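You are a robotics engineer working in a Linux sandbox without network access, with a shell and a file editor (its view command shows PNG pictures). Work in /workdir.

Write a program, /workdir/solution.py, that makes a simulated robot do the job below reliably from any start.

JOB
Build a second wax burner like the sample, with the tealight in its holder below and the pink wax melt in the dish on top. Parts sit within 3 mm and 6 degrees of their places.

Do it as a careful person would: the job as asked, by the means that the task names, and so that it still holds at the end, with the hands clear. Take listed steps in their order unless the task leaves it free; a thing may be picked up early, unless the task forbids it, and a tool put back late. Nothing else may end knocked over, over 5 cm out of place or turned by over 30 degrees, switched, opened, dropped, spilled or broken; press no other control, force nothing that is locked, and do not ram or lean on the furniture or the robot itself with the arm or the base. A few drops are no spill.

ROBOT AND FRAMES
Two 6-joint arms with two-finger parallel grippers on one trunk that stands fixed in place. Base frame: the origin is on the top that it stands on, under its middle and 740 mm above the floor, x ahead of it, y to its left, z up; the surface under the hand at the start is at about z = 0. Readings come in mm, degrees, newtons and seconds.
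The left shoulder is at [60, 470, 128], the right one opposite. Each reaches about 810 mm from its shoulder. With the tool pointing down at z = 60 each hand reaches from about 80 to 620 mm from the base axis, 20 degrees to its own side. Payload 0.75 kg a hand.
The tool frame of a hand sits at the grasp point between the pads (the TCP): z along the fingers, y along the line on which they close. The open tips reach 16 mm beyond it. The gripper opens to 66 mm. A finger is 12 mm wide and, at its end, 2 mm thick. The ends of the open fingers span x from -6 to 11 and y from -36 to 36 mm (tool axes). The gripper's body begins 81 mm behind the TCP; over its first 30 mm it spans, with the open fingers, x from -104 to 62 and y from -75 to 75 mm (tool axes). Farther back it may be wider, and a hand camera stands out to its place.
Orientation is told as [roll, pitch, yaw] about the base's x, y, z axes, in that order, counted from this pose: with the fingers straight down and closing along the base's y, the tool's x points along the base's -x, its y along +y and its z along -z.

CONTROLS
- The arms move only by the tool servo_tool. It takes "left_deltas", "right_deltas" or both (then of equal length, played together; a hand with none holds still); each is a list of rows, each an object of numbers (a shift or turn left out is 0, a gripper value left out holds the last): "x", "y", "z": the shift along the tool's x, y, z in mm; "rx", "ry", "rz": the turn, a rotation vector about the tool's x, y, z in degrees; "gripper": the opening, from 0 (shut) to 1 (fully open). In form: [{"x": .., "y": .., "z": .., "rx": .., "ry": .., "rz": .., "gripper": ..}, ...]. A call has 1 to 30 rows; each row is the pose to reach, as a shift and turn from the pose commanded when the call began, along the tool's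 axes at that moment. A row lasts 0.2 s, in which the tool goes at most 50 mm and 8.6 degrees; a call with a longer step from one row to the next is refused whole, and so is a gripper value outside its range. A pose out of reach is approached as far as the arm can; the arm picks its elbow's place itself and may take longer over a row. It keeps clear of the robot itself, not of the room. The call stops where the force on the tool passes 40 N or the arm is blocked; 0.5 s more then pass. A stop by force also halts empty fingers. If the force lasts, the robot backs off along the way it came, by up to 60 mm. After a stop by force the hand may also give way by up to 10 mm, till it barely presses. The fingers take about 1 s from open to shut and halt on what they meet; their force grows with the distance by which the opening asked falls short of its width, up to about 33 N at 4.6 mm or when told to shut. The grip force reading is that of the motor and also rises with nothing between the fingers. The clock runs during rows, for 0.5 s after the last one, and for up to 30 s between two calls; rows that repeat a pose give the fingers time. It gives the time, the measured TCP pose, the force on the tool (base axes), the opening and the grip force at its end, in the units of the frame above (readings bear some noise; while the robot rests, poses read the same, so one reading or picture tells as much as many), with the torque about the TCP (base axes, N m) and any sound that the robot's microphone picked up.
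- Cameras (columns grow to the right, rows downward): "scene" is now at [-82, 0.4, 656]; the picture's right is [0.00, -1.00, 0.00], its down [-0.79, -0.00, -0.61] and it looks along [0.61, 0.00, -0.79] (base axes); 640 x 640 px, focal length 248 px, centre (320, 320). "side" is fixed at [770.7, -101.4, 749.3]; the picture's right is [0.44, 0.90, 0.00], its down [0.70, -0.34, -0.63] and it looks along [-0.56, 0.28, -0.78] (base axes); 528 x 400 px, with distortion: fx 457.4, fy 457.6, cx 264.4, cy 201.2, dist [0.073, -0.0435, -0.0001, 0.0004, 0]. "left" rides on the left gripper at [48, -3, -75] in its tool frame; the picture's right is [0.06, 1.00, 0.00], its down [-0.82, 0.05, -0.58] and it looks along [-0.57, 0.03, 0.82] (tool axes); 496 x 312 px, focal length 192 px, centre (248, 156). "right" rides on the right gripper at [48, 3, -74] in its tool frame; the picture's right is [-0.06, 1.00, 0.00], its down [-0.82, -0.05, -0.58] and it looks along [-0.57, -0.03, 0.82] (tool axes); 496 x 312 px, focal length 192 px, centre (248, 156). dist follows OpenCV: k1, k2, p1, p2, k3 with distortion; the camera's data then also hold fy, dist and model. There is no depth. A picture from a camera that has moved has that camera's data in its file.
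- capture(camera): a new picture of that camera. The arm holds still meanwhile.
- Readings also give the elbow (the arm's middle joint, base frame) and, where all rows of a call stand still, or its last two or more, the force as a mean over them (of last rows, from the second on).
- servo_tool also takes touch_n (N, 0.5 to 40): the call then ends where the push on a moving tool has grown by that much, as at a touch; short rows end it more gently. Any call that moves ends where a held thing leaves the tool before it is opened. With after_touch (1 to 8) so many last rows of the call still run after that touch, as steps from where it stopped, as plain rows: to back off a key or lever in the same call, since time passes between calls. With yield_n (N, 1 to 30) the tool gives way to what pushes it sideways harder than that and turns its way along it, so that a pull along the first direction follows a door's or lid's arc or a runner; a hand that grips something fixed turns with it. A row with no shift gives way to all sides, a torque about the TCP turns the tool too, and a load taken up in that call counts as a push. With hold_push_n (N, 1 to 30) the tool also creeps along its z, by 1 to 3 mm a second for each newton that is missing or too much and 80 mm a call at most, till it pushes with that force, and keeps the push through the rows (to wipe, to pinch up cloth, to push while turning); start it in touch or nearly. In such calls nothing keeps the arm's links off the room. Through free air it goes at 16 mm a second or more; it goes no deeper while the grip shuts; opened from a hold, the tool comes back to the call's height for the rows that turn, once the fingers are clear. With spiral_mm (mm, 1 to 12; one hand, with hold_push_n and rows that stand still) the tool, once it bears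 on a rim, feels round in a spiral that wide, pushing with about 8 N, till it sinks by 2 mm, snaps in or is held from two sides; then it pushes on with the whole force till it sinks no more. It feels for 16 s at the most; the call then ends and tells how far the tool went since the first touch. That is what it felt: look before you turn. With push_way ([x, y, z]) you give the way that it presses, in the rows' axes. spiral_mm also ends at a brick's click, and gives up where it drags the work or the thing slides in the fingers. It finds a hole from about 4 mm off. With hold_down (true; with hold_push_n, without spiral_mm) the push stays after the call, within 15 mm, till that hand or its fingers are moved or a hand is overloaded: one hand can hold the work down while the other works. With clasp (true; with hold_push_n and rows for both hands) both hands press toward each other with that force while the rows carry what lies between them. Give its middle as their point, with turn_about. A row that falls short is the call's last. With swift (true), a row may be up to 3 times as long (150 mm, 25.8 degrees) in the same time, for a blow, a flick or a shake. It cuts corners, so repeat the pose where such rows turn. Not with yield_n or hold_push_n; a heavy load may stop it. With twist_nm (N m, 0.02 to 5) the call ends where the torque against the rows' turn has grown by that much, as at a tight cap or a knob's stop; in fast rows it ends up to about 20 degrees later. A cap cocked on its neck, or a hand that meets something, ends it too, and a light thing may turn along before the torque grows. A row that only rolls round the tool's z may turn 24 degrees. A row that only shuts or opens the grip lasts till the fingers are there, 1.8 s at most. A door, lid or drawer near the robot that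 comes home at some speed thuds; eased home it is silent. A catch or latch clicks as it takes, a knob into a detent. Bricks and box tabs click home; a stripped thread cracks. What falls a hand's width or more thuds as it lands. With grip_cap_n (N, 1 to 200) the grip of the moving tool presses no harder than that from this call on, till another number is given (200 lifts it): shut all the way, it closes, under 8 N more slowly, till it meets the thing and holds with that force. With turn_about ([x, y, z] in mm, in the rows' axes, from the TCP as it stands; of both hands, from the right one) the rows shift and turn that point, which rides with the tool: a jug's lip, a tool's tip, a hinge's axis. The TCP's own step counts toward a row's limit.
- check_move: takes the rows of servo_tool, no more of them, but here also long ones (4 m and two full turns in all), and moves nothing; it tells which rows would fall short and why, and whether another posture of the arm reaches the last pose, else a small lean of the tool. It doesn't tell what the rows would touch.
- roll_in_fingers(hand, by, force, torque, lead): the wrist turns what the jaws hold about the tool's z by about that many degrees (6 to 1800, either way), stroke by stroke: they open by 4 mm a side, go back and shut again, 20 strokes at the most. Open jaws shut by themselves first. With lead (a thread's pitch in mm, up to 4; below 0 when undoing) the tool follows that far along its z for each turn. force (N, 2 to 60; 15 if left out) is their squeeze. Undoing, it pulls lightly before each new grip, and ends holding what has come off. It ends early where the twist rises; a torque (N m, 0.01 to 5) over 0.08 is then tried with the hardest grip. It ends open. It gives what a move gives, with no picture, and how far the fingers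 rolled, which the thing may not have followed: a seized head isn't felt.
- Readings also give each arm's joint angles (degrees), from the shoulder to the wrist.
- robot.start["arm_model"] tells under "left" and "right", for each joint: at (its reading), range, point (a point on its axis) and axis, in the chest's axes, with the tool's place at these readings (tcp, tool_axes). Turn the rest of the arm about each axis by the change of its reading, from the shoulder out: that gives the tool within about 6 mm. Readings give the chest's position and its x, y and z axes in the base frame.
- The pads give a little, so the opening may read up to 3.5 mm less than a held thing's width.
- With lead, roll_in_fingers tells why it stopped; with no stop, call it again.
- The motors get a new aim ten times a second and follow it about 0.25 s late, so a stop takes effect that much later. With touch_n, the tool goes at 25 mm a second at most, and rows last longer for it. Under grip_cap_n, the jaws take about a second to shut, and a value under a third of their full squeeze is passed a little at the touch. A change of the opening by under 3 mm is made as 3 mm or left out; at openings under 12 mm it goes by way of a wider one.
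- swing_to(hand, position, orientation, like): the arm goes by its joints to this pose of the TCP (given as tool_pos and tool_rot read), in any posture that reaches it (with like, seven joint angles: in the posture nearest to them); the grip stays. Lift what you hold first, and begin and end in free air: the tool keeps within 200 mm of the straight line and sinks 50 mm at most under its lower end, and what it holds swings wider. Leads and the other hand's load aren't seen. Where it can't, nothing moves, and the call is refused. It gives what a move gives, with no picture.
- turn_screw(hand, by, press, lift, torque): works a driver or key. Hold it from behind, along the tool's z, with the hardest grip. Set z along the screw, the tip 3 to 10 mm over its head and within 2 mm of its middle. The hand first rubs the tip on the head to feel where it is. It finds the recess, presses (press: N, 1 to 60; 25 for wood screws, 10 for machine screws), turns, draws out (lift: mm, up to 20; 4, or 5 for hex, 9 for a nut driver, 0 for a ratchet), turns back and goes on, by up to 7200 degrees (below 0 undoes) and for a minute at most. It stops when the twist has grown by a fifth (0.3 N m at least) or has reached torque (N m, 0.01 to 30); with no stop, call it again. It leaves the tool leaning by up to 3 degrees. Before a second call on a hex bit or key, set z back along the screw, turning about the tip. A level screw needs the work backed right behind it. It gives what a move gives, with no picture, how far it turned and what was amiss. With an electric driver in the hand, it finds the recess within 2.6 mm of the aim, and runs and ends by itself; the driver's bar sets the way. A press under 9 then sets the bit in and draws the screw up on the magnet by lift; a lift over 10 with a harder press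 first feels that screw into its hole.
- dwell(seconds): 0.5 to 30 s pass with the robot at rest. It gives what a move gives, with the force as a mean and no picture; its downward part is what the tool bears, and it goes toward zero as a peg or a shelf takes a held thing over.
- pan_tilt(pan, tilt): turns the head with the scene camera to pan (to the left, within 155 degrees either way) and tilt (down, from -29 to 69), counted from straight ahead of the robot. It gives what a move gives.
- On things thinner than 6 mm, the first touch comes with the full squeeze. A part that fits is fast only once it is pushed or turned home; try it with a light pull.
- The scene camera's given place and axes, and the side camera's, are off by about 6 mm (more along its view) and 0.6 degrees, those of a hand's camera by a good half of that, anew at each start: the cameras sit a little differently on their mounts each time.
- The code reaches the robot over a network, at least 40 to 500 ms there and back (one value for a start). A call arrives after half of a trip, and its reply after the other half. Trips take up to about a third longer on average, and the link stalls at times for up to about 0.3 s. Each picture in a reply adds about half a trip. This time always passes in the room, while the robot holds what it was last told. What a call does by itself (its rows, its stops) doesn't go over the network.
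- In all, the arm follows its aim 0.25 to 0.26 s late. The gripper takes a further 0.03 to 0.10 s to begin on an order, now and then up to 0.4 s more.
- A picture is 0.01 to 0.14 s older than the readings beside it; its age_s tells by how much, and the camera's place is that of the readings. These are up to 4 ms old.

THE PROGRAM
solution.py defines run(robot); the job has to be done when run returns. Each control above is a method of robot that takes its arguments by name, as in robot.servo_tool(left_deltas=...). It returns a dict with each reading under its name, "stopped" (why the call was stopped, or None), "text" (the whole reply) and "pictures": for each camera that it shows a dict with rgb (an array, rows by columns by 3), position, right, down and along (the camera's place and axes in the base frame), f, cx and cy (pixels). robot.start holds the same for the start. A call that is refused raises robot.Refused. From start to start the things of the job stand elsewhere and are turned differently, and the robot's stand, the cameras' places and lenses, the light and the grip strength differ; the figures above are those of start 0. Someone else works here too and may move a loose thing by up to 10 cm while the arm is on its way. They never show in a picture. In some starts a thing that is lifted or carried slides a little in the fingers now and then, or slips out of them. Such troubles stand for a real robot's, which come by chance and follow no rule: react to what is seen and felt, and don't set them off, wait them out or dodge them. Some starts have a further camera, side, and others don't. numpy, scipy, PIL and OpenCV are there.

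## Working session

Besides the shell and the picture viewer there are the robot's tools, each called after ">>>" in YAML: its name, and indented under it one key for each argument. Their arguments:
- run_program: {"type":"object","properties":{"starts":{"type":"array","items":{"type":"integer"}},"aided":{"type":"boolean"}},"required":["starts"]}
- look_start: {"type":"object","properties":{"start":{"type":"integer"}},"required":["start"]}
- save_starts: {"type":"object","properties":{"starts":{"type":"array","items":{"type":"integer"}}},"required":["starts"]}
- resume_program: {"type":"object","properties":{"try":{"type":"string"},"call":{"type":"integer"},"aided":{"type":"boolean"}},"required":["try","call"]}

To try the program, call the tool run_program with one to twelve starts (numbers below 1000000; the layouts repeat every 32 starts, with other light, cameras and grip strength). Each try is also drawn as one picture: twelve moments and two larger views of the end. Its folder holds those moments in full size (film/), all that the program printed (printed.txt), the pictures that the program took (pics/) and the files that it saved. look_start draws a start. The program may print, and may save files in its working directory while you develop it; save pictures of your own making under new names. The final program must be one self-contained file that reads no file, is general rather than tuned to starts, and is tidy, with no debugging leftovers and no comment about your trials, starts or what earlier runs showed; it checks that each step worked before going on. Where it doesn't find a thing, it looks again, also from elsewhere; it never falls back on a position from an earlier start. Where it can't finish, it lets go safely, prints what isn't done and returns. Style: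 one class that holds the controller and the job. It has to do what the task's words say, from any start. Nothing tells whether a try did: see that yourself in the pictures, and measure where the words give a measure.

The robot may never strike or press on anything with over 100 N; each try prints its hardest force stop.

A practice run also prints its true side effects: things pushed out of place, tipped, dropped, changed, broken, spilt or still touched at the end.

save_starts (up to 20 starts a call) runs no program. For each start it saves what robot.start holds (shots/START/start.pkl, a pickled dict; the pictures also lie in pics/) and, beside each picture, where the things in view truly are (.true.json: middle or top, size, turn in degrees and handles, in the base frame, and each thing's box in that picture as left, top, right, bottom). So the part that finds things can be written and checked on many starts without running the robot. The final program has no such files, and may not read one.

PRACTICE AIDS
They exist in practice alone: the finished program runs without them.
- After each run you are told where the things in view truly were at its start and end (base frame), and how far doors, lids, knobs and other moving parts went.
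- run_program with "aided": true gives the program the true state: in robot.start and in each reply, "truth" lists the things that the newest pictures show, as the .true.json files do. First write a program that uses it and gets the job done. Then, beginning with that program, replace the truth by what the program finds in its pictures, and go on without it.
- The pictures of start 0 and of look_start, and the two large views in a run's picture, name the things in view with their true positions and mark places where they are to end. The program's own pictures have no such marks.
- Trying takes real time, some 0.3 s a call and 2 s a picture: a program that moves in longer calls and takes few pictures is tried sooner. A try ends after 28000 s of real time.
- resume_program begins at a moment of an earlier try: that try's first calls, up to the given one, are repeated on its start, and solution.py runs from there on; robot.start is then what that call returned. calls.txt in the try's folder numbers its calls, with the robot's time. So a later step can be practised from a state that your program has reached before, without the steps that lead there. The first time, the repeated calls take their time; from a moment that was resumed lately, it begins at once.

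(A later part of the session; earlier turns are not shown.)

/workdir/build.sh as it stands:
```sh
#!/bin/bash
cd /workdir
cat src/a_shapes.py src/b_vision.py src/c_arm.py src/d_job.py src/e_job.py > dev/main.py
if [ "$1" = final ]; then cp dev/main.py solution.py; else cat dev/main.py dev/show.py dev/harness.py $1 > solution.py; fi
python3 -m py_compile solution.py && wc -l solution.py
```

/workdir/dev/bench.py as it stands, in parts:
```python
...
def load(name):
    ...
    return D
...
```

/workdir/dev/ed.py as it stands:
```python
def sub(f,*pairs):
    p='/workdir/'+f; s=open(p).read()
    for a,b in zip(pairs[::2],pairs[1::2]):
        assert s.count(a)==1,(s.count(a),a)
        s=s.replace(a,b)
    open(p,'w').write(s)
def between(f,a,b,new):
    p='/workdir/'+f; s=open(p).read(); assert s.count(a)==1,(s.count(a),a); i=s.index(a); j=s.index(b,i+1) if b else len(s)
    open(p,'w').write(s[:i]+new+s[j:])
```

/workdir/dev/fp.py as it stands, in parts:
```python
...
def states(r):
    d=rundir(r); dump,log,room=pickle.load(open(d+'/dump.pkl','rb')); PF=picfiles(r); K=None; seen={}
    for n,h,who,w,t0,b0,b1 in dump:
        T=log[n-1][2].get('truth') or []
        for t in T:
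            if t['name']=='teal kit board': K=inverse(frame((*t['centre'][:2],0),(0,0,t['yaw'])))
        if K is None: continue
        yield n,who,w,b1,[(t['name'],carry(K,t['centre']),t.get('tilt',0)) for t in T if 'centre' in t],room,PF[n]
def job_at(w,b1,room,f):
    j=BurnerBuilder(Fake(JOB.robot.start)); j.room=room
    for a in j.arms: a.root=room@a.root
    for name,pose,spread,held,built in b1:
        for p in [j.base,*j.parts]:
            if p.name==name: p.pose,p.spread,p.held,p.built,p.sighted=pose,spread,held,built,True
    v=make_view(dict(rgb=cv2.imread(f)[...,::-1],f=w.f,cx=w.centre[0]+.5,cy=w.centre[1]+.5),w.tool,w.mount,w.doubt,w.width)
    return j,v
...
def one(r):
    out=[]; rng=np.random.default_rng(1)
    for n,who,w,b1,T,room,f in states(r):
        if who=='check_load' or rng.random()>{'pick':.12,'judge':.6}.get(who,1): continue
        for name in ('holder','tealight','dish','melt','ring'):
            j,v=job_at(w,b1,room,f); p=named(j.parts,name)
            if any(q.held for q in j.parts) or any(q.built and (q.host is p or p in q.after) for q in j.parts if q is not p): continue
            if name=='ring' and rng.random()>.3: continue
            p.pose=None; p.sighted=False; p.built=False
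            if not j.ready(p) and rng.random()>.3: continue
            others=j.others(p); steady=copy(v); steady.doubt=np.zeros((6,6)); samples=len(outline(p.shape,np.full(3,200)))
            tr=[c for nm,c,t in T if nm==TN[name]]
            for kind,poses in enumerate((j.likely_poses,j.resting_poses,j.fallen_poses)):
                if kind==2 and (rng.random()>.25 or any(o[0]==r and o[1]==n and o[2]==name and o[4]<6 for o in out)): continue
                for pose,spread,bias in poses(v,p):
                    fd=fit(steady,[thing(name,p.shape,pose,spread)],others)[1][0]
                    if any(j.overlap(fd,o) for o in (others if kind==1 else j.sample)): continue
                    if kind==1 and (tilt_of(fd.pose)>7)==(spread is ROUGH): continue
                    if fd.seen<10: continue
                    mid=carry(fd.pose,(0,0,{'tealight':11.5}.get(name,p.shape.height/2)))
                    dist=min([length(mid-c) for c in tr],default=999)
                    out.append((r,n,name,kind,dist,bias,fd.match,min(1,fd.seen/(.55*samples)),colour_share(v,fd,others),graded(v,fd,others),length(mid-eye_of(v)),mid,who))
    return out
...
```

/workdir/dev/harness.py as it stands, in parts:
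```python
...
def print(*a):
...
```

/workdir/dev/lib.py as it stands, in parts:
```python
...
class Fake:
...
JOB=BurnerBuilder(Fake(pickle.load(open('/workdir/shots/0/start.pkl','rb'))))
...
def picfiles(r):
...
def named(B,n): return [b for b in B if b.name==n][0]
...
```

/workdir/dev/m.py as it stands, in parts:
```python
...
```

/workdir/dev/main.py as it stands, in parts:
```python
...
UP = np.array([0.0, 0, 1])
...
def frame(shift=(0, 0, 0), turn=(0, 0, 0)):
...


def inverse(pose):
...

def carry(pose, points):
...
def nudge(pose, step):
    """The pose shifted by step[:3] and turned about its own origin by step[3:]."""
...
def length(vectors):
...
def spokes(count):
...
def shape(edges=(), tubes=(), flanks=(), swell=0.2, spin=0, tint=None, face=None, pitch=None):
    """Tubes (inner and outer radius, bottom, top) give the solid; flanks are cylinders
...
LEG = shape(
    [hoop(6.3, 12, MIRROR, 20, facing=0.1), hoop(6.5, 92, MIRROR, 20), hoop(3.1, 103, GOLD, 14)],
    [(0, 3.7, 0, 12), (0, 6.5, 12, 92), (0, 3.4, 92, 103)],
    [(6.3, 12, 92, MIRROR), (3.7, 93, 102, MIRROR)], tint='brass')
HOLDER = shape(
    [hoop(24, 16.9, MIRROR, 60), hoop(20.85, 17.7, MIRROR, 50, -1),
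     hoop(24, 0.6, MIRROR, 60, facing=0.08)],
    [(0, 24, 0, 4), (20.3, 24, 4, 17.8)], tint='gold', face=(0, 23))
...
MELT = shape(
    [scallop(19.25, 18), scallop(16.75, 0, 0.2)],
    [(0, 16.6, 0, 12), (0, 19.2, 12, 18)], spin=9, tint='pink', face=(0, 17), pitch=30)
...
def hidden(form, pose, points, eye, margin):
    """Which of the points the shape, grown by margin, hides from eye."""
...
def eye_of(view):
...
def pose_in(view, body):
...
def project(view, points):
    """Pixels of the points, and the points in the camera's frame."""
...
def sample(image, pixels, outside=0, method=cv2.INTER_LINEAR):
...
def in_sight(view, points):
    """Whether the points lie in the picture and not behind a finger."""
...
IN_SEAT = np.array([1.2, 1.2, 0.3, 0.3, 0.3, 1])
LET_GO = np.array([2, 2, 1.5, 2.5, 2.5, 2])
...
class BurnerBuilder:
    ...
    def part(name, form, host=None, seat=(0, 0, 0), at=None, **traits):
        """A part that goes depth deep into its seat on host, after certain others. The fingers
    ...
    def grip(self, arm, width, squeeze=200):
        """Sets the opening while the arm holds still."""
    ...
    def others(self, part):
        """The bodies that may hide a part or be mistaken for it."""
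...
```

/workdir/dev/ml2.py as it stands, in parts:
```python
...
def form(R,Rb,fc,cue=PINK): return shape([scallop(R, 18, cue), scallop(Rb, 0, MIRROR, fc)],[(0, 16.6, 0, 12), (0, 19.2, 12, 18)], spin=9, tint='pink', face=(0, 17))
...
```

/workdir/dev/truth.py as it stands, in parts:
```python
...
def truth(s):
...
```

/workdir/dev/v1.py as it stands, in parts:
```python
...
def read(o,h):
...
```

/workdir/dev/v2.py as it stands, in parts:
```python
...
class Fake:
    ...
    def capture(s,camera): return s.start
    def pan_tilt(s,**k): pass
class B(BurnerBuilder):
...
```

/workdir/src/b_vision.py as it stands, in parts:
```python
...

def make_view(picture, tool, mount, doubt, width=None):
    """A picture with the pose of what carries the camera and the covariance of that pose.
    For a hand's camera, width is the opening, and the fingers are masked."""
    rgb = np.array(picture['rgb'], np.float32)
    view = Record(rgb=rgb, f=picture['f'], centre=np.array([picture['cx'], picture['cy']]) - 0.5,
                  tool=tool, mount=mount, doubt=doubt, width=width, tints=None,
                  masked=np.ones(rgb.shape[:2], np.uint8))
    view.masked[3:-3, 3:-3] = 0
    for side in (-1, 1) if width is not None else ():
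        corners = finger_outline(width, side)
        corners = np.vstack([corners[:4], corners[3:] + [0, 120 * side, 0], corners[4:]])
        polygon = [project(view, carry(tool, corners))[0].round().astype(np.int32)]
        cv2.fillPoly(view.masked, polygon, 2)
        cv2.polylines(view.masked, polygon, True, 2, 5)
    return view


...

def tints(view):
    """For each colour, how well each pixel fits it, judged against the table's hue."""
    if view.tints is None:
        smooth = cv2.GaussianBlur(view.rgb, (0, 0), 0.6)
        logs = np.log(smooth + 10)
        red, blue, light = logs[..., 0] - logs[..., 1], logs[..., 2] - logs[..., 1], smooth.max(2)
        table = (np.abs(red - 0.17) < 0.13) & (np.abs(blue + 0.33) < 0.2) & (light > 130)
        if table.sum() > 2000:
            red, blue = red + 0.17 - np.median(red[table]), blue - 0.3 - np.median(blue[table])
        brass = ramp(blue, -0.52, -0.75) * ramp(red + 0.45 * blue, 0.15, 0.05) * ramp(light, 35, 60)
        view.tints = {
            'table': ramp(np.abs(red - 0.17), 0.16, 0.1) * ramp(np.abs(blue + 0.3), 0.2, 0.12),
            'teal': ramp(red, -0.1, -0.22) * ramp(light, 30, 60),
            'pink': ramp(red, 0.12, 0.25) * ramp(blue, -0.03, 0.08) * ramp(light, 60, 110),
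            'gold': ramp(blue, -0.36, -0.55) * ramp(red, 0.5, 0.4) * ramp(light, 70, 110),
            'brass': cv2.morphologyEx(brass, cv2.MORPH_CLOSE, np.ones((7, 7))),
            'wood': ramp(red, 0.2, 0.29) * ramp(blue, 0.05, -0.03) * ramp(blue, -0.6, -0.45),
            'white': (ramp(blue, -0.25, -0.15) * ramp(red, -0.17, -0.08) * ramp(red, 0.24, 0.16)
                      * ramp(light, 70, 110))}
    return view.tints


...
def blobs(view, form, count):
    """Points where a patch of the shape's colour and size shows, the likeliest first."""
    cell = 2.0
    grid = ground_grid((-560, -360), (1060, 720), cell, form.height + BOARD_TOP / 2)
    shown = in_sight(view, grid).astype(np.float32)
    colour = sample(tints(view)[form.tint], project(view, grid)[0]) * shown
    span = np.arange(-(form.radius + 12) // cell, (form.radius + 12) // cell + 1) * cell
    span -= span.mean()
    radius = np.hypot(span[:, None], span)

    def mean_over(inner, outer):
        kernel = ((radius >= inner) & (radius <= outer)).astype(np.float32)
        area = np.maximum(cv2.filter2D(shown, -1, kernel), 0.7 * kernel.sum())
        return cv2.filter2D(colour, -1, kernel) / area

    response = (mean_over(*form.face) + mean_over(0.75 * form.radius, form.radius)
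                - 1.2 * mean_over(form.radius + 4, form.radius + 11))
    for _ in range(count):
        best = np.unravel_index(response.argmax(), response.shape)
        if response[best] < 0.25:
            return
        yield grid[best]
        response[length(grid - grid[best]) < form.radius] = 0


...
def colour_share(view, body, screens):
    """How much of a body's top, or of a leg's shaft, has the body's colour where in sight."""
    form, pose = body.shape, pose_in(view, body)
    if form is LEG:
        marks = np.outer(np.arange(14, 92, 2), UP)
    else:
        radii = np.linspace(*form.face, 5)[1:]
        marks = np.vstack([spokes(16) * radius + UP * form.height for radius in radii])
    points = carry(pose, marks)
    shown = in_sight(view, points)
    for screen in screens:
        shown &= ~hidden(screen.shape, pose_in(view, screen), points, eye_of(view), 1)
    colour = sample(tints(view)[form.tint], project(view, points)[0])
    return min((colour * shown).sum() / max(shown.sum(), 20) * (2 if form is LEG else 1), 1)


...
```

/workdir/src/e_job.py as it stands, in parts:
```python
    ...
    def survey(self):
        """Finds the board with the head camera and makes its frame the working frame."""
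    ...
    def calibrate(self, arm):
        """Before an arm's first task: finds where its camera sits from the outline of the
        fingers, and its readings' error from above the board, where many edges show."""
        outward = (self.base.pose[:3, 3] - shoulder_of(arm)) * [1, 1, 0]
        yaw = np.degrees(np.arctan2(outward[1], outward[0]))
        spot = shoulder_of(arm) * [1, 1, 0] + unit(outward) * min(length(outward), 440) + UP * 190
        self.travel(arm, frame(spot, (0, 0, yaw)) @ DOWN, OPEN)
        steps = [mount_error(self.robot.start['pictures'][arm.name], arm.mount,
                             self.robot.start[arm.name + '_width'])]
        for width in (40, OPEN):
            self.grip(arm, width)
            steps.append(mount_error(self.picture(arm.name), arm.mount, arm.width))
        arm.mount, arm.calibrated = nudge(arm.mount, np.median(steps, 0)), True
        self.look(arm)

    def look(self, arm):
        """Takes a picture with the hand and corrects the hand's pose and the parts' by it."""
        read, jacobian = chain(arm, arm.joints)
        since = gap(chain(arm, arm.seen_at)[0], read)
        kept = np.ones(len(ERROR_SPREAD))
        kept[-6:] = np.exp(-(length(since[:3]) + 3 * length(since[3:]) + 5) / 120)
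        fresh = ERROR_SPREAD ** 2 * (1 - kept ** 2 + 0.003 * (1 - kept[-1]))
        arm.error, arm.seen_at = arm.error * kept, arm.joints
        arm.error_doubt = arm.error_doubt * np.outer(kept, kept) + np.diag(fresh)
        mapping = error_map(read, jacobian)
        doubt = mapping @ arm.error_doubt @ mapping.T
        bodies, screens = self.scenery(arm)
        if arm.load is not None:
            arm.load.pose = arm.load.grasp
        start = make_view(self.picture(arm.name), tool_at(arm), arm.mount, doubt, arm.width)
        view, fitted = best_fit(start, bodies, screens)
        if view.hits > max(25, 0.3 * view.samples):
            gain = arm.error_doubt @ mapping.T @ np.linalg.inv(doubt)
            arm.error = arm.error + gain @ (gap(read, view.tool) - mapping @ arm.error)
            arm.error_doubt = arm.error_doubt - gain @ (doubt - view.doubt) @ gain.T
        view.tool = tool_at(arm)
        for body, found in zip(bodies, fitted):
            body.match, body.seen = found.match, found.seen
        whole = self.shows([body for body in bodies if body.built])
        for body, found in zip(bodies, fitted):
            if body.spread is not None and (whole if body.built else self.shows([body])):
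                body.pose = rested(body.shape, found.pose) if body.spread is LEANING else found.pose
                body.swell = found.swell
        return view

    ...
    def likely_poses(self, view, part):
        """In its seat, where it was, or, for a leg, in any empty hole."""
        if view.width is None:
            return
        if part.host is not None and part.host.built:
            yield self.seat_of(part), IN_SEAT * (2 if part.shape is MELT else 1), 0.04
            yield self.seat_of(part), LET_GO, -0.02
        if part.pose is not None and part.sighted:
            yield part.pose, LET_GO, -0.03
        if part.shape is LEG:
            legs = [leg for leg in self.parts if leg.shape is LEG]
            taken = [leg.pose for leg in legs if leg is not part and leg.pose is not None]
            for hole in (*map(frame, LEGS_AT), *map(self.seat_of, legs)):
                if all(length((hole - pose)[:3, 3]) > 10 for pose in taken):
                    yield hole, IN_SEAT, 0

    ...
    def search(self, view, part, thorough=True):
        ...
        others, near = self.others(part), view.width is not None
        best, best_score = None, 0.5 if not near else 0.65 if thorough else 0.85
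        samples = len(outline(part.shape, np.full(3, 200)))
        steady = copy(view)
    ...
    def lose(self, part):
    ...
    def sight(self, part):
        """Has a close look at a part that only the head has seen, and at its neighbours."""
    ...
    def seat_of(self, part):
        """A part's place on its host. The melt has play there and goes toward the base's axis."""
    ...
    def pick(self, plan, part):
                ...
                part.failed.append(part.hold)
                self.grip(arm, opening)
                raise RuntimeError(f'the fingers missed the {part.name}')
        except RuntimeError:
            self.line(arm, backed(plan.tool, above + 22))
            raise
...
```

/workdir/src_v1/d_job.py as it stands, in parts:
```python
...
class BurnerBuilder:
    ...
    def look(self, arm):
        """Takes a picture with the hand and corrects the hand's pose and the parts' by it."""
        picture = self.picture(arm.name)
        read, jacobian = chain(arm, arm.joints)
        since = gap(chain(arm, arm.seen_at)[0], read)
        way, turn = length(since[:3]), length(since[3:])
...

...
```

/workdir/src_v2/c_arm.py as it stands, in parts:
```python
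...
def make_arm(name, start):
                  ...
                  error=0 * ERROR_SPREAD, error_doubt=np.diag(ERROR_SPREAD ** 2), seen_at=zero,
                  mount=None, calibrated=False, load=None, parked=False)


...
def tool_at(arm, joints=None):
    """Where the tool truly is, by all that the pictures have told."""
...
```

View /workdir/pics/z.png

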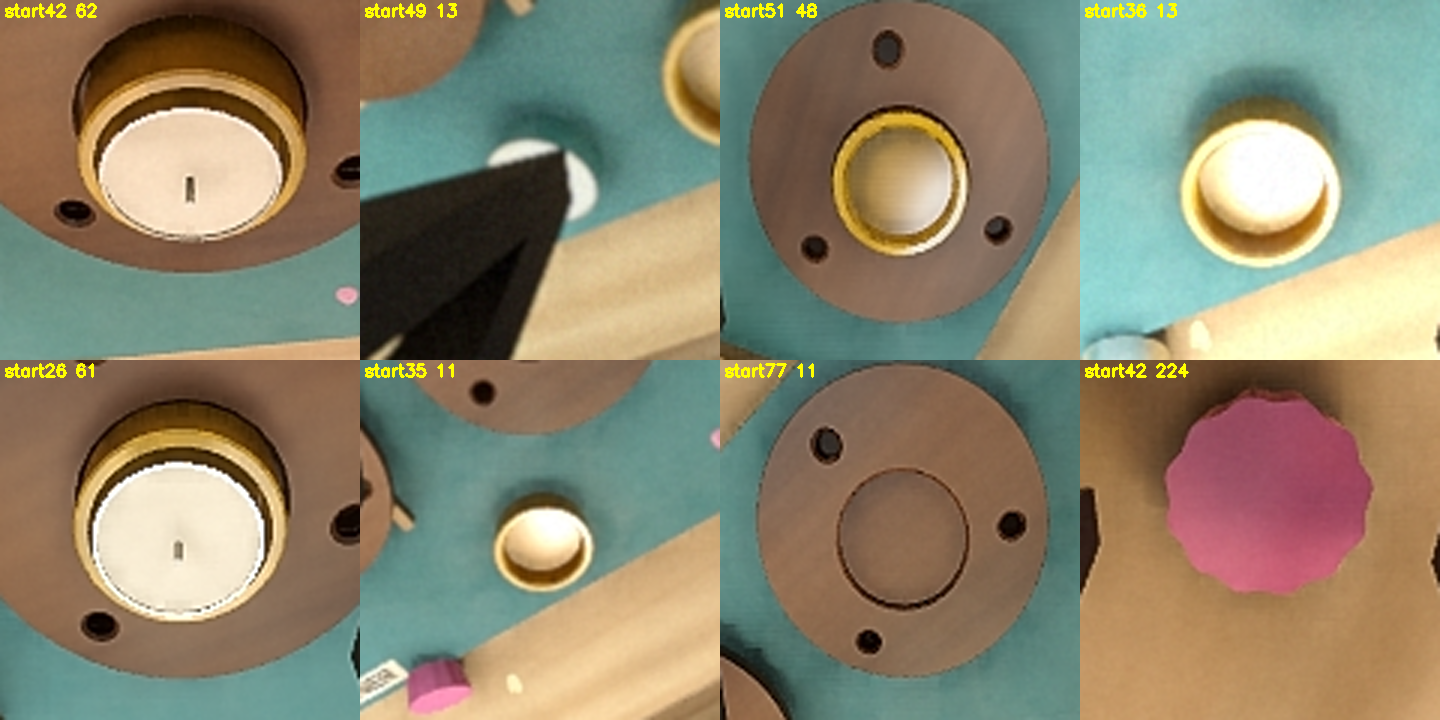

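```bash
cd /workdir/dev; cat > wb.py <<'E'
from fp import *
def one(r):
    rows=[]
    for n,who,w,b1,T,room,f in states(r):
        if 'left' not in f: continue
        j,v=job_at(w,b1,room,f); sm=cv2.GaussianBlur(v.rgb,(0,0),.6); logs=np.log(sm+10); red,blue,light=logs[...,0]-logs[...,1],logs[...,2]-logs[...,1],sm.max(2)
        table=(np.abs(red-0.17)<0.13)&(np.abs(blue+0.33)<0.2)&(light>130)
        teal=(red<-.2)&(light>50)
        row=[n,table.sum(),*( [np.median(red[table]),np.median(blue[table])] if table.sum()>2000 else [np.nan]*2),*([np.median(red[teal]),np.median(blue[teal])] if teal.sum()>2000 else [np.nan]*2)]
        for name,h,rr in (('tealight',15.9,10),('dish',25.9,27.3)):
            p=named(j.parts,name); val=[np.nan]*2
            if p.pose is not None and p.sighted:
                pts=carry(pose_in(v,p),spokes(24)*rr+UP*h); ok=in_sight(v,pts)
                for o in j.others(p): ok&=~hidden(o.shape,pose_in(v,o),pts,eye_of(v),1)
                if ok.sum()>10 and length(pts[0]-eye_of(v))<250:
                    px=project(v,pts[ok])[0]; val=[np.median(sample(red,px)),np.median(sample(blue,px))]
            row+=val
        rows.append(row)
    A=np.array(rows); q=lambda x:np.nanquantile(x,[0,.5,1]).round(2)
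    return f'{r[4:]:8} table b {q(A[:,3])} r {q(A[:,2])} teal b {q(A[:,5])}| tea b {q(A[:,7])} r {q(A[:,6])} b-table {q(A[:,7]-A[:,3])}| dish b {q(A[:,9])}'
if __name__=='__main__':
    import warnings; warnings.simplefilter('ignore')
    from multiprocessing import Pool
    for s in Pool(2).map(one,[d.split('/')[-1] for d in sorted(glob.glob('/workdir/runs/01[78]_*'))],1): print(s)
E
OMP_NUM_THREADS=1 python wb.py; python m.py 018_start42 62 56 11 -k 3 -w 496
```

```text
start0   table b [-0.33 -0.31 -0.28] r [0.14 0.16 0.18] teal b [-0.07 -0.06 -0.05]| tea b [-0.28 -0.12 -0.04] r [-0.    0.04  0.3 ] b-table [0.03 0.19 0.28]| dish b [-0.34 -0.1  -0.08]
start11  table b [-0.32 -0.3  -0.29] r [0.17 0.18 0.19] teal b [-0.06 -0.05 -0.05]| tea b [-0.31 -0.11 -0.09] r [0.   0.06 0.34] b-table [-0.    0.19  0.22]| dish b [-0.1  -0.09 -0.08]
start12  table b [-0.31 -0.29 -0.25] r [0.14 0.16 0.17] teal b [-0.05 -0.04 -0.03]| tea b [-0.3  -0.1  -0.07] r [0.   0.04 0.31] b-table [-0.01  0.19  0.23]| dish b [-0.1  -0.07 -0.04]
start2   table b [-0.35 -0.33 -0.32] r [0.18 0.2  0.21] teal b [-0.09 -0.07 -0.07]| tea b [-0.38 -0.13 -0.1 ] r [-0.    0.08  0.42] b-table [-0.05  0.2   0.24]| dish b [-0.13 -0.11 -0.09]
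start26  table b [-0.31 -0.29 -0.27] r [0.13 0.15 0.18] teal b [-0.05 -0.04 -0.04]| tea b [-0.24 -0.11 -0.04] r [-0.01  0.04  0.29] b-table [0.04 0.19 0.26]| dish b [-0.1  -0.07 -0.05]
start28  table b [-0.32 -0.29 -0.22] r [0.13 0.17 0.21] teal b [-0.07 -0.05 -0.03]| tea b [-0.25 -0.1   0.  ] r [-0.    0.03  0.29] b-table [0.05 0.19 0.31]| dish b [-0.1  -0.08 -0.04]
start29  table b [-0.31 -0.29 -0.28] r [0.15 0.17 0.18] teal b [-0.05 -0.04 -0.01]| tea b [-0.32 -0.09 -0.03] r [-0.    0.04  0.37] b-table [-0.03  0.2   0.26]| dish b [-0.08 -0.07 -0.05]
start30  table b [-0.34 -0.32 -0.3 ] r [0.18 0.19 0.2 ] teal b [-0.08 -0.07 -0.02]| tea b [-0.97 -0.16 -0.09] r [0.03 0.09 0.46] b-table [-0.66  0.15  0.22]| dish b [-0.14 -0.12 -0.1 ]
start31  table b [-0.33 -0.3  -0.29] r [0.14 0.16 0.2 ] teal b [-0.07 -0.07 -0.06]| tea b [-0.28 -0.1  -0.  ] r [-0.    0.03  0.31] b-table [0.02 0.2  0.32]| dish b [-0.12 -0.1  -0.07]
start5   table b [-0.34 -0.31 -0.28] r [0.15 0.18 0.22] teal b [-0.06 -0.06 -0.04]| tea b [-0.26 -0.11 -0.03] r [0.   0.05 0.3 ] b-table [0.05 0.19 0.26]| dish b [-0.1  -0.09 -0.07]
start6   table b [-0.29 -0.27 -0.24] r [0.15 0.18 0.19] teal b [-0.03 -0.02 -0.01]| tea b [-0.31 -0.08 -0.06] r [0.01 0.06 0.38] b-table [-0.05  0.19  0.22]| dish b [-0.06 -0.05 -0.03]
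start7   table b [-0.37 -0.37 -0.35] r [0.24 0.26 0.27] teal b [-0.13 -0.11 -0.08]| tea b [-1.07 -0.18 -0.15] r [0.01 0.15 0.51] b-table [-0.69  0.18  0.22]| dish b [-0.16 -0.15 -0.14]
start32  table b [-0.33 -0.31 -0.29] r [0.15 0.18 0.19] teal b [-0.07 -0.06 -0.06]| tea b [-0.3  -0.12 -0.1 ] r [0.   0.05 0.33] b-table [0.01 0.19 0.22]| dish b [-0.12 -0.1  -0.08]
start33  table b [-0.31 -0.29 -0.25] r [0.14 0.17 0.19] teal b [-0.05 -0.04 -0.03]| tea b [-0.26 -0.09  0.  ] r [-0.    0.03  0.32] b-table [0.03 0.19 0.29]| dish b [-0.09 -0.08 -0.06]
start35  table b [-0.34 -0.3  -0.25] r [0.16 0.18 0.2 ] teal b [-0.07 -0.05 -0.03]| tea b [-0.26 -0.1  -0.03] r [-0.    0.05  0.31] b-table [0.04 0.19 0.29]| dish b [-0.11 -0.1  -0.06]
start36  table b [-0.3  -0.27 -0.24] r [0.09 0.14 0.23] teal b [-0.03 -0.02 -0.01]| tea b [-0.24 -0.    0.  ] r [-0.01  0.    0.27] b-table [0.04 0.27 0.28]| dish b [-0.08 -0.05 -0.02]
start40  table b [-0.34 -0.31 -0.28] r [0.14 0.17 0.21] teal b [-0.06 -0.06 -0.05]| tea b [-0.28 -0.11 -0.  ] r [-0.    0.04  0.31] b-table [0.03 0.19 0.31]| dish b [-0.11 -0.09 -0.07]
start41  table b [-0.34 -0.32 -0.17] r [0.08 0.19 0.2 ] teal b [-0.08 -0.07 -0.06]| tea b [-0.28 -0.13 -0.11] r [0.   0.07 0.33] b-table [0.04 0.19 0.23]| dish b [-0.12 -0.1  -0.09]
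start42  table b [-0.35 -0.33 -0.17] r [0.12 0.23 0.25] teal b [-0.09 -0.09 -0.08]| tea b [-0.31 -0.14 -0.08] r [-0.    0.09  0.37] b-table [0.01 0.19 0.23]| dish b [-0.14 -0.1  -0.07]
start45  table b [-0.38 -0.34 -0.21] r [0.1  0.2  0.21] teal b [-0.09 -0.08 -0.07]| tea b [-0.38 -0.14 -0.12] r [0.05 0.08 0.4 ] b-table [-0.05  0.2   0.23]| dish b [-0.14 -0.11 -0.09]
start46  table b [-0.29 -0.27 -0.24] r [0.13 0.15 0.2 ] teal b [-0.03 -0.03 -0.01]| tea b [-0.23 -0.07  0.  ] r [-0.    0.    0.27] b-table [0.04 0.2  0.29]| dish b [-0.09 -0.05 -0.02]
start47  table b [-0.31 -0.28 -0.26] r [0.12 0.14 0.15] teal b [-0.04 -0.03 -0.03]| tea b [-0.24 -0.1   0.  ] r [-0.    0.02  0.27] b-table [0.04 0.19 0.3 ]| dish b [-0.08 -0.07 -0.05]
start54  table b [-0.32 -0.29 -0.27] r [0.13 0.15 0.16] teal b [-0.06 -0.05 -0.04]| tea b [-0.24 -0.11 -0.07] r [-0.    0.03  0.25] b-table [0.05 0.18 0.23]| dish b [-0.1  -0.09 -0.07]
start56  table b [-0.34 -0.31 -0.24] r [0.1  0.16 0.22] teal b [-0.06 -0.05 -0.04]| tea b [-0.33 -0.11 -0.  ] r [-0.    0.02  0.35] b-table [-0.03  0.2   0.31]| dish b [-0.11 -0.08 -0.05][ WARN:0@0.009] global loadsave.cpp:275 findDecoder imread_('/workdir/runs/018_start42/L056.jpg'): can't open/read file: check file path/integrity
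Traceback (most recent call last):
  File "/workdir/dev/m.py", line 18, in <module>
    mont(ims,'/workdir/pics/z.png',int(o.get('-k',3)),int(o.get('-w',520)),lab)
    ~~~~^^^^^^^^^^^^^^^^^^^^^^^^^^^^^^^^^^^^^^^^^^^^^^^^^^^^^^^^^^^^^^^^^^^^^^^
  File "/workdir/mont.py", line 4, in mont
    if w: ims=[cv2.resize(i,(w,int(i.shape[0]*w/i.shape[1])),interpolation=cv2.INTER_AREA if w<i.shape[1] else cv2.INTER_CUBIC) for i in ims]
                                   ^^^^^^^
AttributeError: 'NoneType' object has no attribute 'shape'
```

View /workdir/pics/z.png

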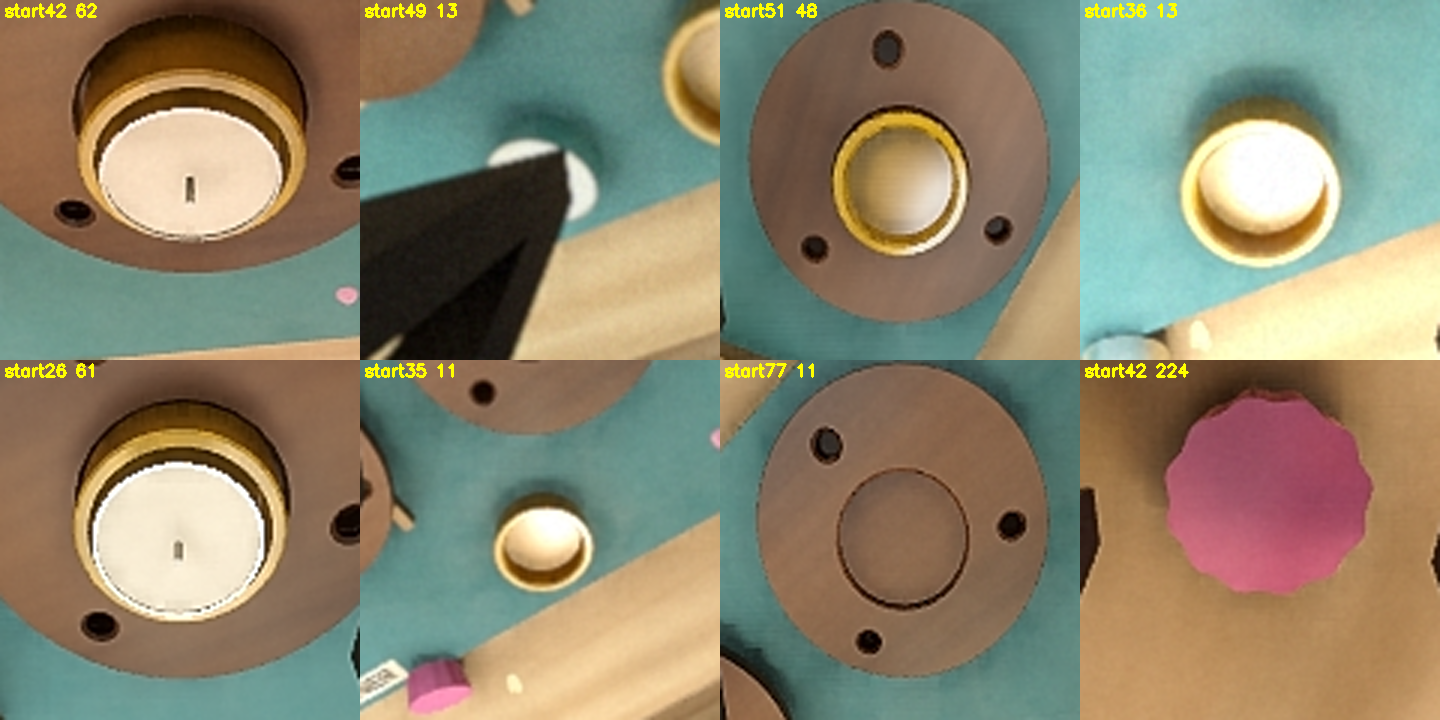

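```bash
cd /workdir; python - <<'E'
import sys; sys.path.insert(0,'dev')
from ed import sub
sub('src/b_vision.py',
'''def make_view(picture, tool, mount, doubt, width=None):''','''def make_view(picture, tool, mount, doubt, width=None, cast=None):''',
'''width=width, tints=None,''','''width=width, cast=cast, tints=None,''',
'''def tints(view):
    """For each colour, how well each pixel fits it, judged against the table's hue."""
    if view.tints is None:
        smooth = cv2.GaussianBlur(view.rgb, (0, 0), 0.6)
        logs = np.log(smooth + 10)
        red, blue, light = logs[..., 0] - logs[..., 1], logs[..., 2] - logs[..., 1], smooth.max(2)
        table = (np.abs(red - 0.17) < 0.13) & (np.abs(blue + 0.33) < 0.2) & (light > 130)
        if table.sum() > 2000:
            red, blue = red + 0.17 - np.median(red[table]), blue - 0.3 - np.median(blue[table])
''','''def hues(view, cast=(0, 0)):
    """How much more red and blue than green each pixel has, and how light it is."""
    smooth = cv2.GaussianBlur(view.rgb, (0, 0), 0.6)
    red, green, blue = np.log(smooth + 10).transpose(2, 0, 1)
    return red - green - cast[0], blue - green - cast[1], smooth.max(2)


def colour_cast(view):
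    """How far a camera shifts red and blue, judged by the table's hue."""
    red, blue, light = hues(view)
    table = (np.abs(red - 0.17) < 0.13) & (np.abs(blue + 0.33) < 0.2) & (light > 130)
    if table.sum() < 2000:
        return 0, 0
    return np.median(red[table]) - 0.17, np.median(blue[table]) + 0.3


def tints(view):
    """For each colour, how well each pixel fits it."""
    if view.tints is None:
        red, blue, light = hues(view, view.cast or colour_cast(view))
''',
'''    """Points where a patch of the shape's colour and size shows, the likeliest first."""''',
'''    """Points where a patch of the shape's colour and size shows, the likeliest first.
    The holder may glare and show little colour, so for it a round outline counts as well."""''',
'''    for _ in range(count):
        best = np.unravel_index''','''    if form is HOLDER:
        colours = cv2.GaussianBlur(sample(view.rgb, project(view, grid)[0]), (0, 0), 0.7)
        down, across = np.gradient(colours, axis=(0, 1))
        slant = shown * ((across + 1j * down) ** 2).sum(2) / ((across ** 2 + down ** 2).sum(2) + 60)
        rim = (np.abs(radius - form.radius + 1) < cell) * ((span + 1j * span[:, None]) / radius) ** 2
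        rim /= np.abs(rim).sum()
        roundness = cv2.filter2D(slant.real, -1, rim.real) + cv2.filter2D(slant.imag, -1, rim.imag)
        response += np.maximum(roundness - 0.2, 0)
    for _ in range(count):
        best = np.unravel_index''',
'''    return min((colour * shown).sum() / max(shown.sum(), 20) * (2 if form is LEG else 1), 1)''',
'''    share = (colour * shown).sum() / max(shown.sum(), 20)
    return min(share * {'brass': 2, 'gold': 3}.get(form.tint, 1), 1)''',
'''    """How much of a body's top, or of a leg's shaft, has the body's colour where in sight."""''',
'''    """How much of a body's top, or of a leg's shaft, has the body's colour where in sight.
    Metal mirrors other things, so less will do for it."""''')
sub('src/c_arm.py','mount=None, calibrated=False','mount=None, cast=None, calibrated=False')
sub('src/e_job.py',
'''        arm.mount, arm.calibrated = nudge(arm.mount, np.median(steps, 0)), True
        self.look(arm)
''','''        arm.mount, arm.calibrated = nudge(arm.mount, np.median(steps, 0)), True
        arm.cast = colour_cast(self.look(arm))
''',
'''        fingers, and its readings' error from above the board, where many edges show."""''',
'''        fingers, then its readings' error and its colour cast from above the board."""''',
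'''        start = make_view(self.picture(arm.name), tool_at(arm), arm.mount, doubt, arm.width)
''','''        picture = self.picture(arm.name)
        start = make_view(picture, tool_at(arm), arm.mount, doubt, arm.width, arm.cast)
''',
'''        """In its seat, where it was, or, for a leg, in any empty hole."""
        if view.width is None:
            return
        if part.host is not None and part.host.built:
            yield self.seat_of(part), IN_SEAT * (2 if part.shape is MELT else 1), 0.04
            yield self.seat_of(part), LET_GO, -0.02
''','''        """Where it was, in its seat if it was near there, or, for a leg, in any empty hole."""
        last = part.source if part.pose is None else part.pose
        if view.width is None or last is None:
            return
        if part.host is not None and part.host.built:
            seat = self.seat_of(part)
            if length((last - seat)[:2, 3]) < 50:
                yield seat, IN_SEAT * (2 if part.shape is MELT else 1), 0.04
                yield seat, LET_GO, -0.02
''',
'''0.5 if not near else 0.65 if thorough else 0.85''','''0.5 if not near else 0.71 if thorough else 0.85''',
'''                self.grip(arm, opening)
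                raise RuntimeError(f'the fingers missed''','''                self.grip(arm, opening)
                self.lose(part)
                raise RuntimeError(f'the fingers missed''')
E
./build.sh; cd dev; cat > hv.py <<'E'
# head-view survey on logged runs
from fp import *
from truth import truth
class B(BurnerBuilder):
    def follow(s,*a,**k): pass
    def park(s,a): pass
    def picture(s,c): return s.pic
def one(r):
    f=list(picfiles(r).values())[0]; j=json.load(open(f[:-4]+'.json')); j['rgb']=cv2.imread(f)[...,::-1]
    b=B(Fake(JOB.robot.start)); b.pic=j; t=time.time(); b.survey(); s=int(r.split('start')[1])
    T=truth(s); bd=(T.get('board') or T['base'])[0]; KT=frame((*bd['centre'][:2],0),(0,0,bd['yaw']))@frame((0,0 if 'board' in T else -38,0)); out=[]
    for p in b.parts:
        if p.name in('holder','tealight','dish','melt'):
            if p.pose is None: out.append(p.name+' NONE')
            elif p.name in T:
                e=length((carry(p.pose,(0,0,p.shape.height/2))-carry(inverse(KT),T[p.name][0]['centre']))[:2])
                if e>7: out.append(f'{p.name} {e:.0f}')
    return f'{r} {out} {time.time()-t:.1f}' if out else ''
if __name__=='__main__':
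    from multiprocessing import Pool
    R=[d.split('/')[-1] for d in sorted(glob.glob('/workdir/runs/0'+(sys.argv[1] if sys.argv[1:] else '1[5-9]')+'_*'))]
    print(len(R),*[s for s in Pool(2).map(one,R,1) if s],sep='\n')
E
OMP_NUM_THREADS=1 python hv.py
```

```text
1812 solution.py<string>:606: RuntimeWarning: invalid value encountered in divide
<string>:607: RuntimeWarning: invalid value encountered in divide
<string>:606: RuntimeWarning: invalid value encountered in divide
<string>:607: RuntimeWarning: invalid value encountered in divide
multiprocessing.pool.RemoteTraceback: 
"""
Traceback (most recent call last):
  File "/workdir/dev/hv.py", line 9, in one
    f=list(picfiles(r).values())[0]; j=json.load(open(f[:-4]+'.json')); j['rgb']=cv2.imread(f)[...,::-1]
           ~~~~~~~~^^^
  File "/workdir/dev/lib.py", line 13, in picfiles
    ns=[int(l.split()[0]) for l in open(d+'/calls.txt') if 'capture' in l]
                                   ~~~~^^^^^^^^^^^^^^^^
FileNotFoundError: [Errno 2] No such file or directory: '/workdir/runs/015_start27/calls.txt'
"""

The above exception was the direct cause of the following exception:

Traceback (most recent call last):
  File "/workdir/dev/hv.py", line 22, in <module>
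    print(len(R),*[s for s in Pool(2).map(one,R,1) if s],sep='\n')
                              ~~~~~~~~~~~^^^^^^^^^
FileNotFoundError: [Errno 2] No such file or directory: '/workdir/runs/015_start27/calls.txt'
```

```bash
cd /workdir; python - <<'E'
import sys; sys.path.insert(0,'dev')
from ed import sub
sub('src/b_vision.py',
'''        rim = (np.abs(radius - form.radius + 1) < cell) * ((span + 1j * span[:, None]) / radius) ** 2
''','''        rim = np.exp(2j * np.arctan2(span[:, None], span)) * (abs(radius - form.radius + 1) < cell)
''')
E
./build.sh; cd dev; OMP_NUM_THREADS=1 python hv.py '1[6-9]'; cd ..; sed -i 's/^    def pan_tilt(s,\*\*k): pass/&/' dev/v2.py; OMP_NUM_THREADS=1 python dev/v2.py 2>&1 | cut -c1-150 | grep -i "none\|[a-z] [1-9][0-9]\|[a-z] [7-9]"
```

```text
1812 solution.py
48
016_start20 ['holder 14'] 1.0
016_start21 ['tealight 8'] 1.0
016_start22 ['holder 12'] 1.0
017_start28 ['holder 14'] 1.0
017_start31 ['holder 9'] 1.4
017_start6 ['dish 9'] 1.0
018_start35 ['melt 7'] 0.9
018_start36 ['tealight 8'] 0.8
018_start41 ['holder 13'] 0.9
018_start46 ['holder 10', 'dish 11'] 0.9
018_start56 ['dish 8'] 1.0
019_start38 ['dish 9'] 0.9
019_start86 ['holder 11'] 1.0
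3 [ 0.4 -0.5  0. ] [1332, 524] ['holder 2', 'tealight 3', 'dish 1', 'melt 7'] 0.8
4 [7.5 6.2 0.1] [1359, 696] ['holder 1', 'tealight 7', 'dish 4', 'melt 1'] 0.9
5 [-5.9 -2.8  0.3] [1305, 661] ['holder 1', 'tealight 5', 'dish 1', 'melt NONE'] 0.8
6 [-5.3  6.5  0.4] [1317, 604] ['holder 2', 'tealight 2', 'dish 10', 'melt 1'] 0.9
8 [1.7 3.8 0.2] [1330, 676] ['holder 0', 'tealight 2', 'dish 9', 'melt 1'] 1.0
9 [ 1.6 -1.1 -0.5] [1336, 553] ['holder 12', 'tealight 2', 'dish 2', 'melt 6'] 1.0
10 [10.3 -9.9 -0.3] [1282, 656] ['holder 0', 'tealight 5', 'dish 1', 'melt 12'] 0.9
14 [-5.   3.8 -0.2] [1295, 552] ['holder 380', 'tealight 2', 'dish 13', 'melt 3'] 0.9
15 [-1.9  2.9  1. ] [1324, 706] ['holder 1', 'tealight 175', 'dish 1', 'melt 1'] 0.9
20 [-1.5 -5.1  0. ] [1333, 674] ['holder 13', 'tealight 3', 'dish 3', 'melt 1'] 1.0
21 [4.6 6.4 1. ] [1332, 605] ['holder 5', 'tealight 8', 'dish 6', 'melt 1'] 1.0
22 [  8.3 -10.7  -0.5] [1359, 723] ['holder 12', 'tealight 1', 'dish 1', 'melt 2'] 1.0
25 [-1.4 -3.2 -0.2] [1298, 601] ['holder 3', 'tealight 8', 'dish 1', 'melt 2'] 1.0
31 [11.6 -0.3 -0.7] [1315, 1314, 1313, 638, 623, 581] ['holder 9', 'tealight 2', 'dish 2', 'melt 3'] 1.4
```

```bash
cd /workdir/dev; python - <<'E'
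s=open('fp.py').read()
s=s.replace("        if K is None: continue\n","        if who=='calibrate': seen[h]=colour_cast(Record(rgb=cv2.imread(PF[n])[...,::-1].astype(np.float32)))\n        w.cast=seen.get(h)\n        if K is None: continue\n")
s=s.replace("w.doubt,w.width)","w.doubt,w.width,w.cast)")
s=s.replace("            p.pose=None; p.sighted=False","            p.source=j.seat_of(p) if p.host.pose is not None else None; p.pose=None; p.sighted=False")
open('fp.py','w').write(s)
E
export OMP_NUM_THREADS=1 OPENBLAS_NUM_THREADS=1; python fp.py && python fp2.py | grep -v "   fp .* [3-5][0-9][0-9] \[[^]]*\] [0-9]* [a-z]*$"
```

```text
9272
== holder 140 260
 TP score [0.67 0.73 0.79 0.9  0.97] colour [0.1  0.42 0.47 0.8  1.  ] g.3 [0.49 0.73 0.88 0.93 0.98]
   tp 018_start54 11 1 0.67 m0.49 s1.00 c1.00 [0.54 0.52 0.49 0.44 0.42] 393 [-274. -116.    9.] calibrate
   tp 018_start36 13 1 0.70 m0.76 s1.00 c0.59 [0.72 0.72 0.72 0.71 0.63] 193 [-56. -62.  18.] inspect
   tp 017_start0 63 0 0.72 m1.00 s1.00 c0.10 [1.   1.   0.99 0.98 0.93] 147 [-1. 37. 31.] judge
   tp 018_start35 11 1 0.73 m0.95 s1.00 c0.32 [0.96 0.95 0.95 0.95 0.95] 288 [-57. -61.  18.] calibrate
  FP kind 0 72 over .65: 44 over .72: 4
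  FP kind 1 186 over .65: 26 over .72: 14
   fp 017_start31 41 0.85 m0.77 s1.00 c1.00 [0.8  0.76 0.72 0.7  0.69] 752 [453. 158.   9.] 661 judge
  FP kind 2 2 over .65: 1 over .72: 0
   fp 019_start39 243 0.65 m0.58 s1.00 c1.00 [0.58 0.52 0.44 0.38 0.24] 197 [-13.  17. 121.] 137 pick
== tealight 203 304
 TP score [0.59 0.9  0.94 0.98 1.  ] colour [0.2  0.99 1.   1.   1.  ] g.3 [0.52 0.83 0.89 0.94 0.98]
   tp 019_start49 13 1 0.59 m0.94 s0.84 c0.20 [0.94 0.86 0.73 0.69 0.61] 226 [-141.  -67.   21.] inspect
   tp 018_start36 36 1 0.71 m0.59 s1.00 c0.97 [0.6  0.57 0.52 0.41 0.21] 296 [-149. -116.   16.] judge
   tp 017_start30 136 0 0.83 m0.96 s0.81 c1.00 [0.96 0.96 0.96 0.96 0.96] 242 [ 3. 38. 39.] judge
   tp 018_start47 20 1 0.87 m1.00 s0.83 c0.99 [0.98 0.98 0.98 0.96 0.88] 453 [-308.  -80.   19.] calibrate
  FP kind 0 20 over .65: 1 over .72: 0
   fp 019_start51 48 0.71 m0.89 s1.00 c0.27 [0.89 0.88 0.86 0.8  0.7 ] 224 [-1. 37. 37.] 220 calibrate
  FP kind 1 281 over .65: 153 over .72: 132
  FP kind 2 3 over .65: 3 over .72: 3
== dish 138 241
 TP score [0.72 0.77 0.79 0.94 0.99] colour [0.28 0.28 0.3  0.96 1.  ] g.3 [0.54 0.6  0.91 0.98 0.99]
   tp 018_start40 58 1 0.72 m0.58 s1.00 c0.98 [0.58 0.55 0.54 0.49 0.47] 361 [-242. -122.   13.] judge
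   tp 018_start56 162 1 0.72 m0.59 s1.00 c0.98 [0.59 0.59 0.57 0.46 0.41] 412 [-304.  -86.   19.] judge
   tp 019_start43 237 1 0.76 m0.67 s1.00 c0.97 [0.63 0.62 0.62 0.61 0.6 ] 267 [-299.   -1.   22.] inspect
   tp 019_start49 63 1 0.78 m0.69 s1.00 c0.96 [0.68 0.64 0.56 0.49 0.35] 376 [-306.   45.   21.] inspect
  FP kind 0 6 over .65: 0 over .72: 0
  FP kind 1 233 over .65: 42 over .72: 21
  FP kind 2 2 over .65: 1 over .72: 1
== melt 89 75
 TP score [0.37 0.82 0.88 0.95 0.99] colour [0.8  0.91 0.95 0.99 1.  ] g.3 [0.12 0.7  0.93 0.97 1.  ]
   tp 018_start42 224 1 0.37 m0.13 s1.00 c0.80 [0.13 0.12 0.12 0.11 0.08] 121 [-187.  258.    9.] pick
   tp 017_start12 279 0 0.76 m0.61 s0.93 c1.00 [0.66 0.65 0.64 0.61 0.61] 139 [  2.  42. 118.] judge
   tp 018_start47 283 0 0.83 m0.74 s0.92 c1.00 [0.73 0.73 0.72 0.62 0.61] 146 [  2.  39. 118.] judge
   tp 018_start36 213 0 0.85 m0.78 s0.91 c1.00 [0.9  0.9  0.9  0.9  0.89] 146 [  2.  38. 118.] judge
  FP kind 0 7 over .65: 0 over .72: 0
  FP kind 1 68 over .65: 22 over .72: 20
  FP kind 2 0 over .65: 0 over .72: 0
== ring 16 82
 TP score [0.79 0.8  0.82 0.88 0.91] colour [0.31 0.34 0.38 0.55 0.63] g.3 [0.85 0.87 0.9  0.97 0.99]
   tp 019_start86 261 0 0.79 m0.99 s1.00 c0.31 [0.99 0.99 0.98 0.97 0.95] 149 [  0.  39. 112.] judge
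   tp 018_start41 186 0 0.83 m0.99 s1.00 c0.41 [0.99 0.99 0.99 0.99 0.99] 150 [ -0.  37. 112.] judge
   tp 018_start46 222 0 0.87 m0.98 s1.00 c0.55 [0.98 0.98 0.98 0.97 0.92] 140 [  1.  38. 112.] judge
   tp 017_start26 182 0 0.88 m1.00 s1.00 c0.54 [1.   1.   1.   1.   0.99] 148 [  1.  39. 112.] judge
  FP kind 0 31 over .65: 0 over .72: 0
  FP kind 1 50 over .65: 4 over .72: 1
   fp 018_start40 186 0.70 m0.69 s1.00 c0.72 [0.68 0.61 0.53 0.49 0.43] 840 [529. 212.   5.] 567 judge
  FP kind 2 1 over .65: 0 over .72: 0
```

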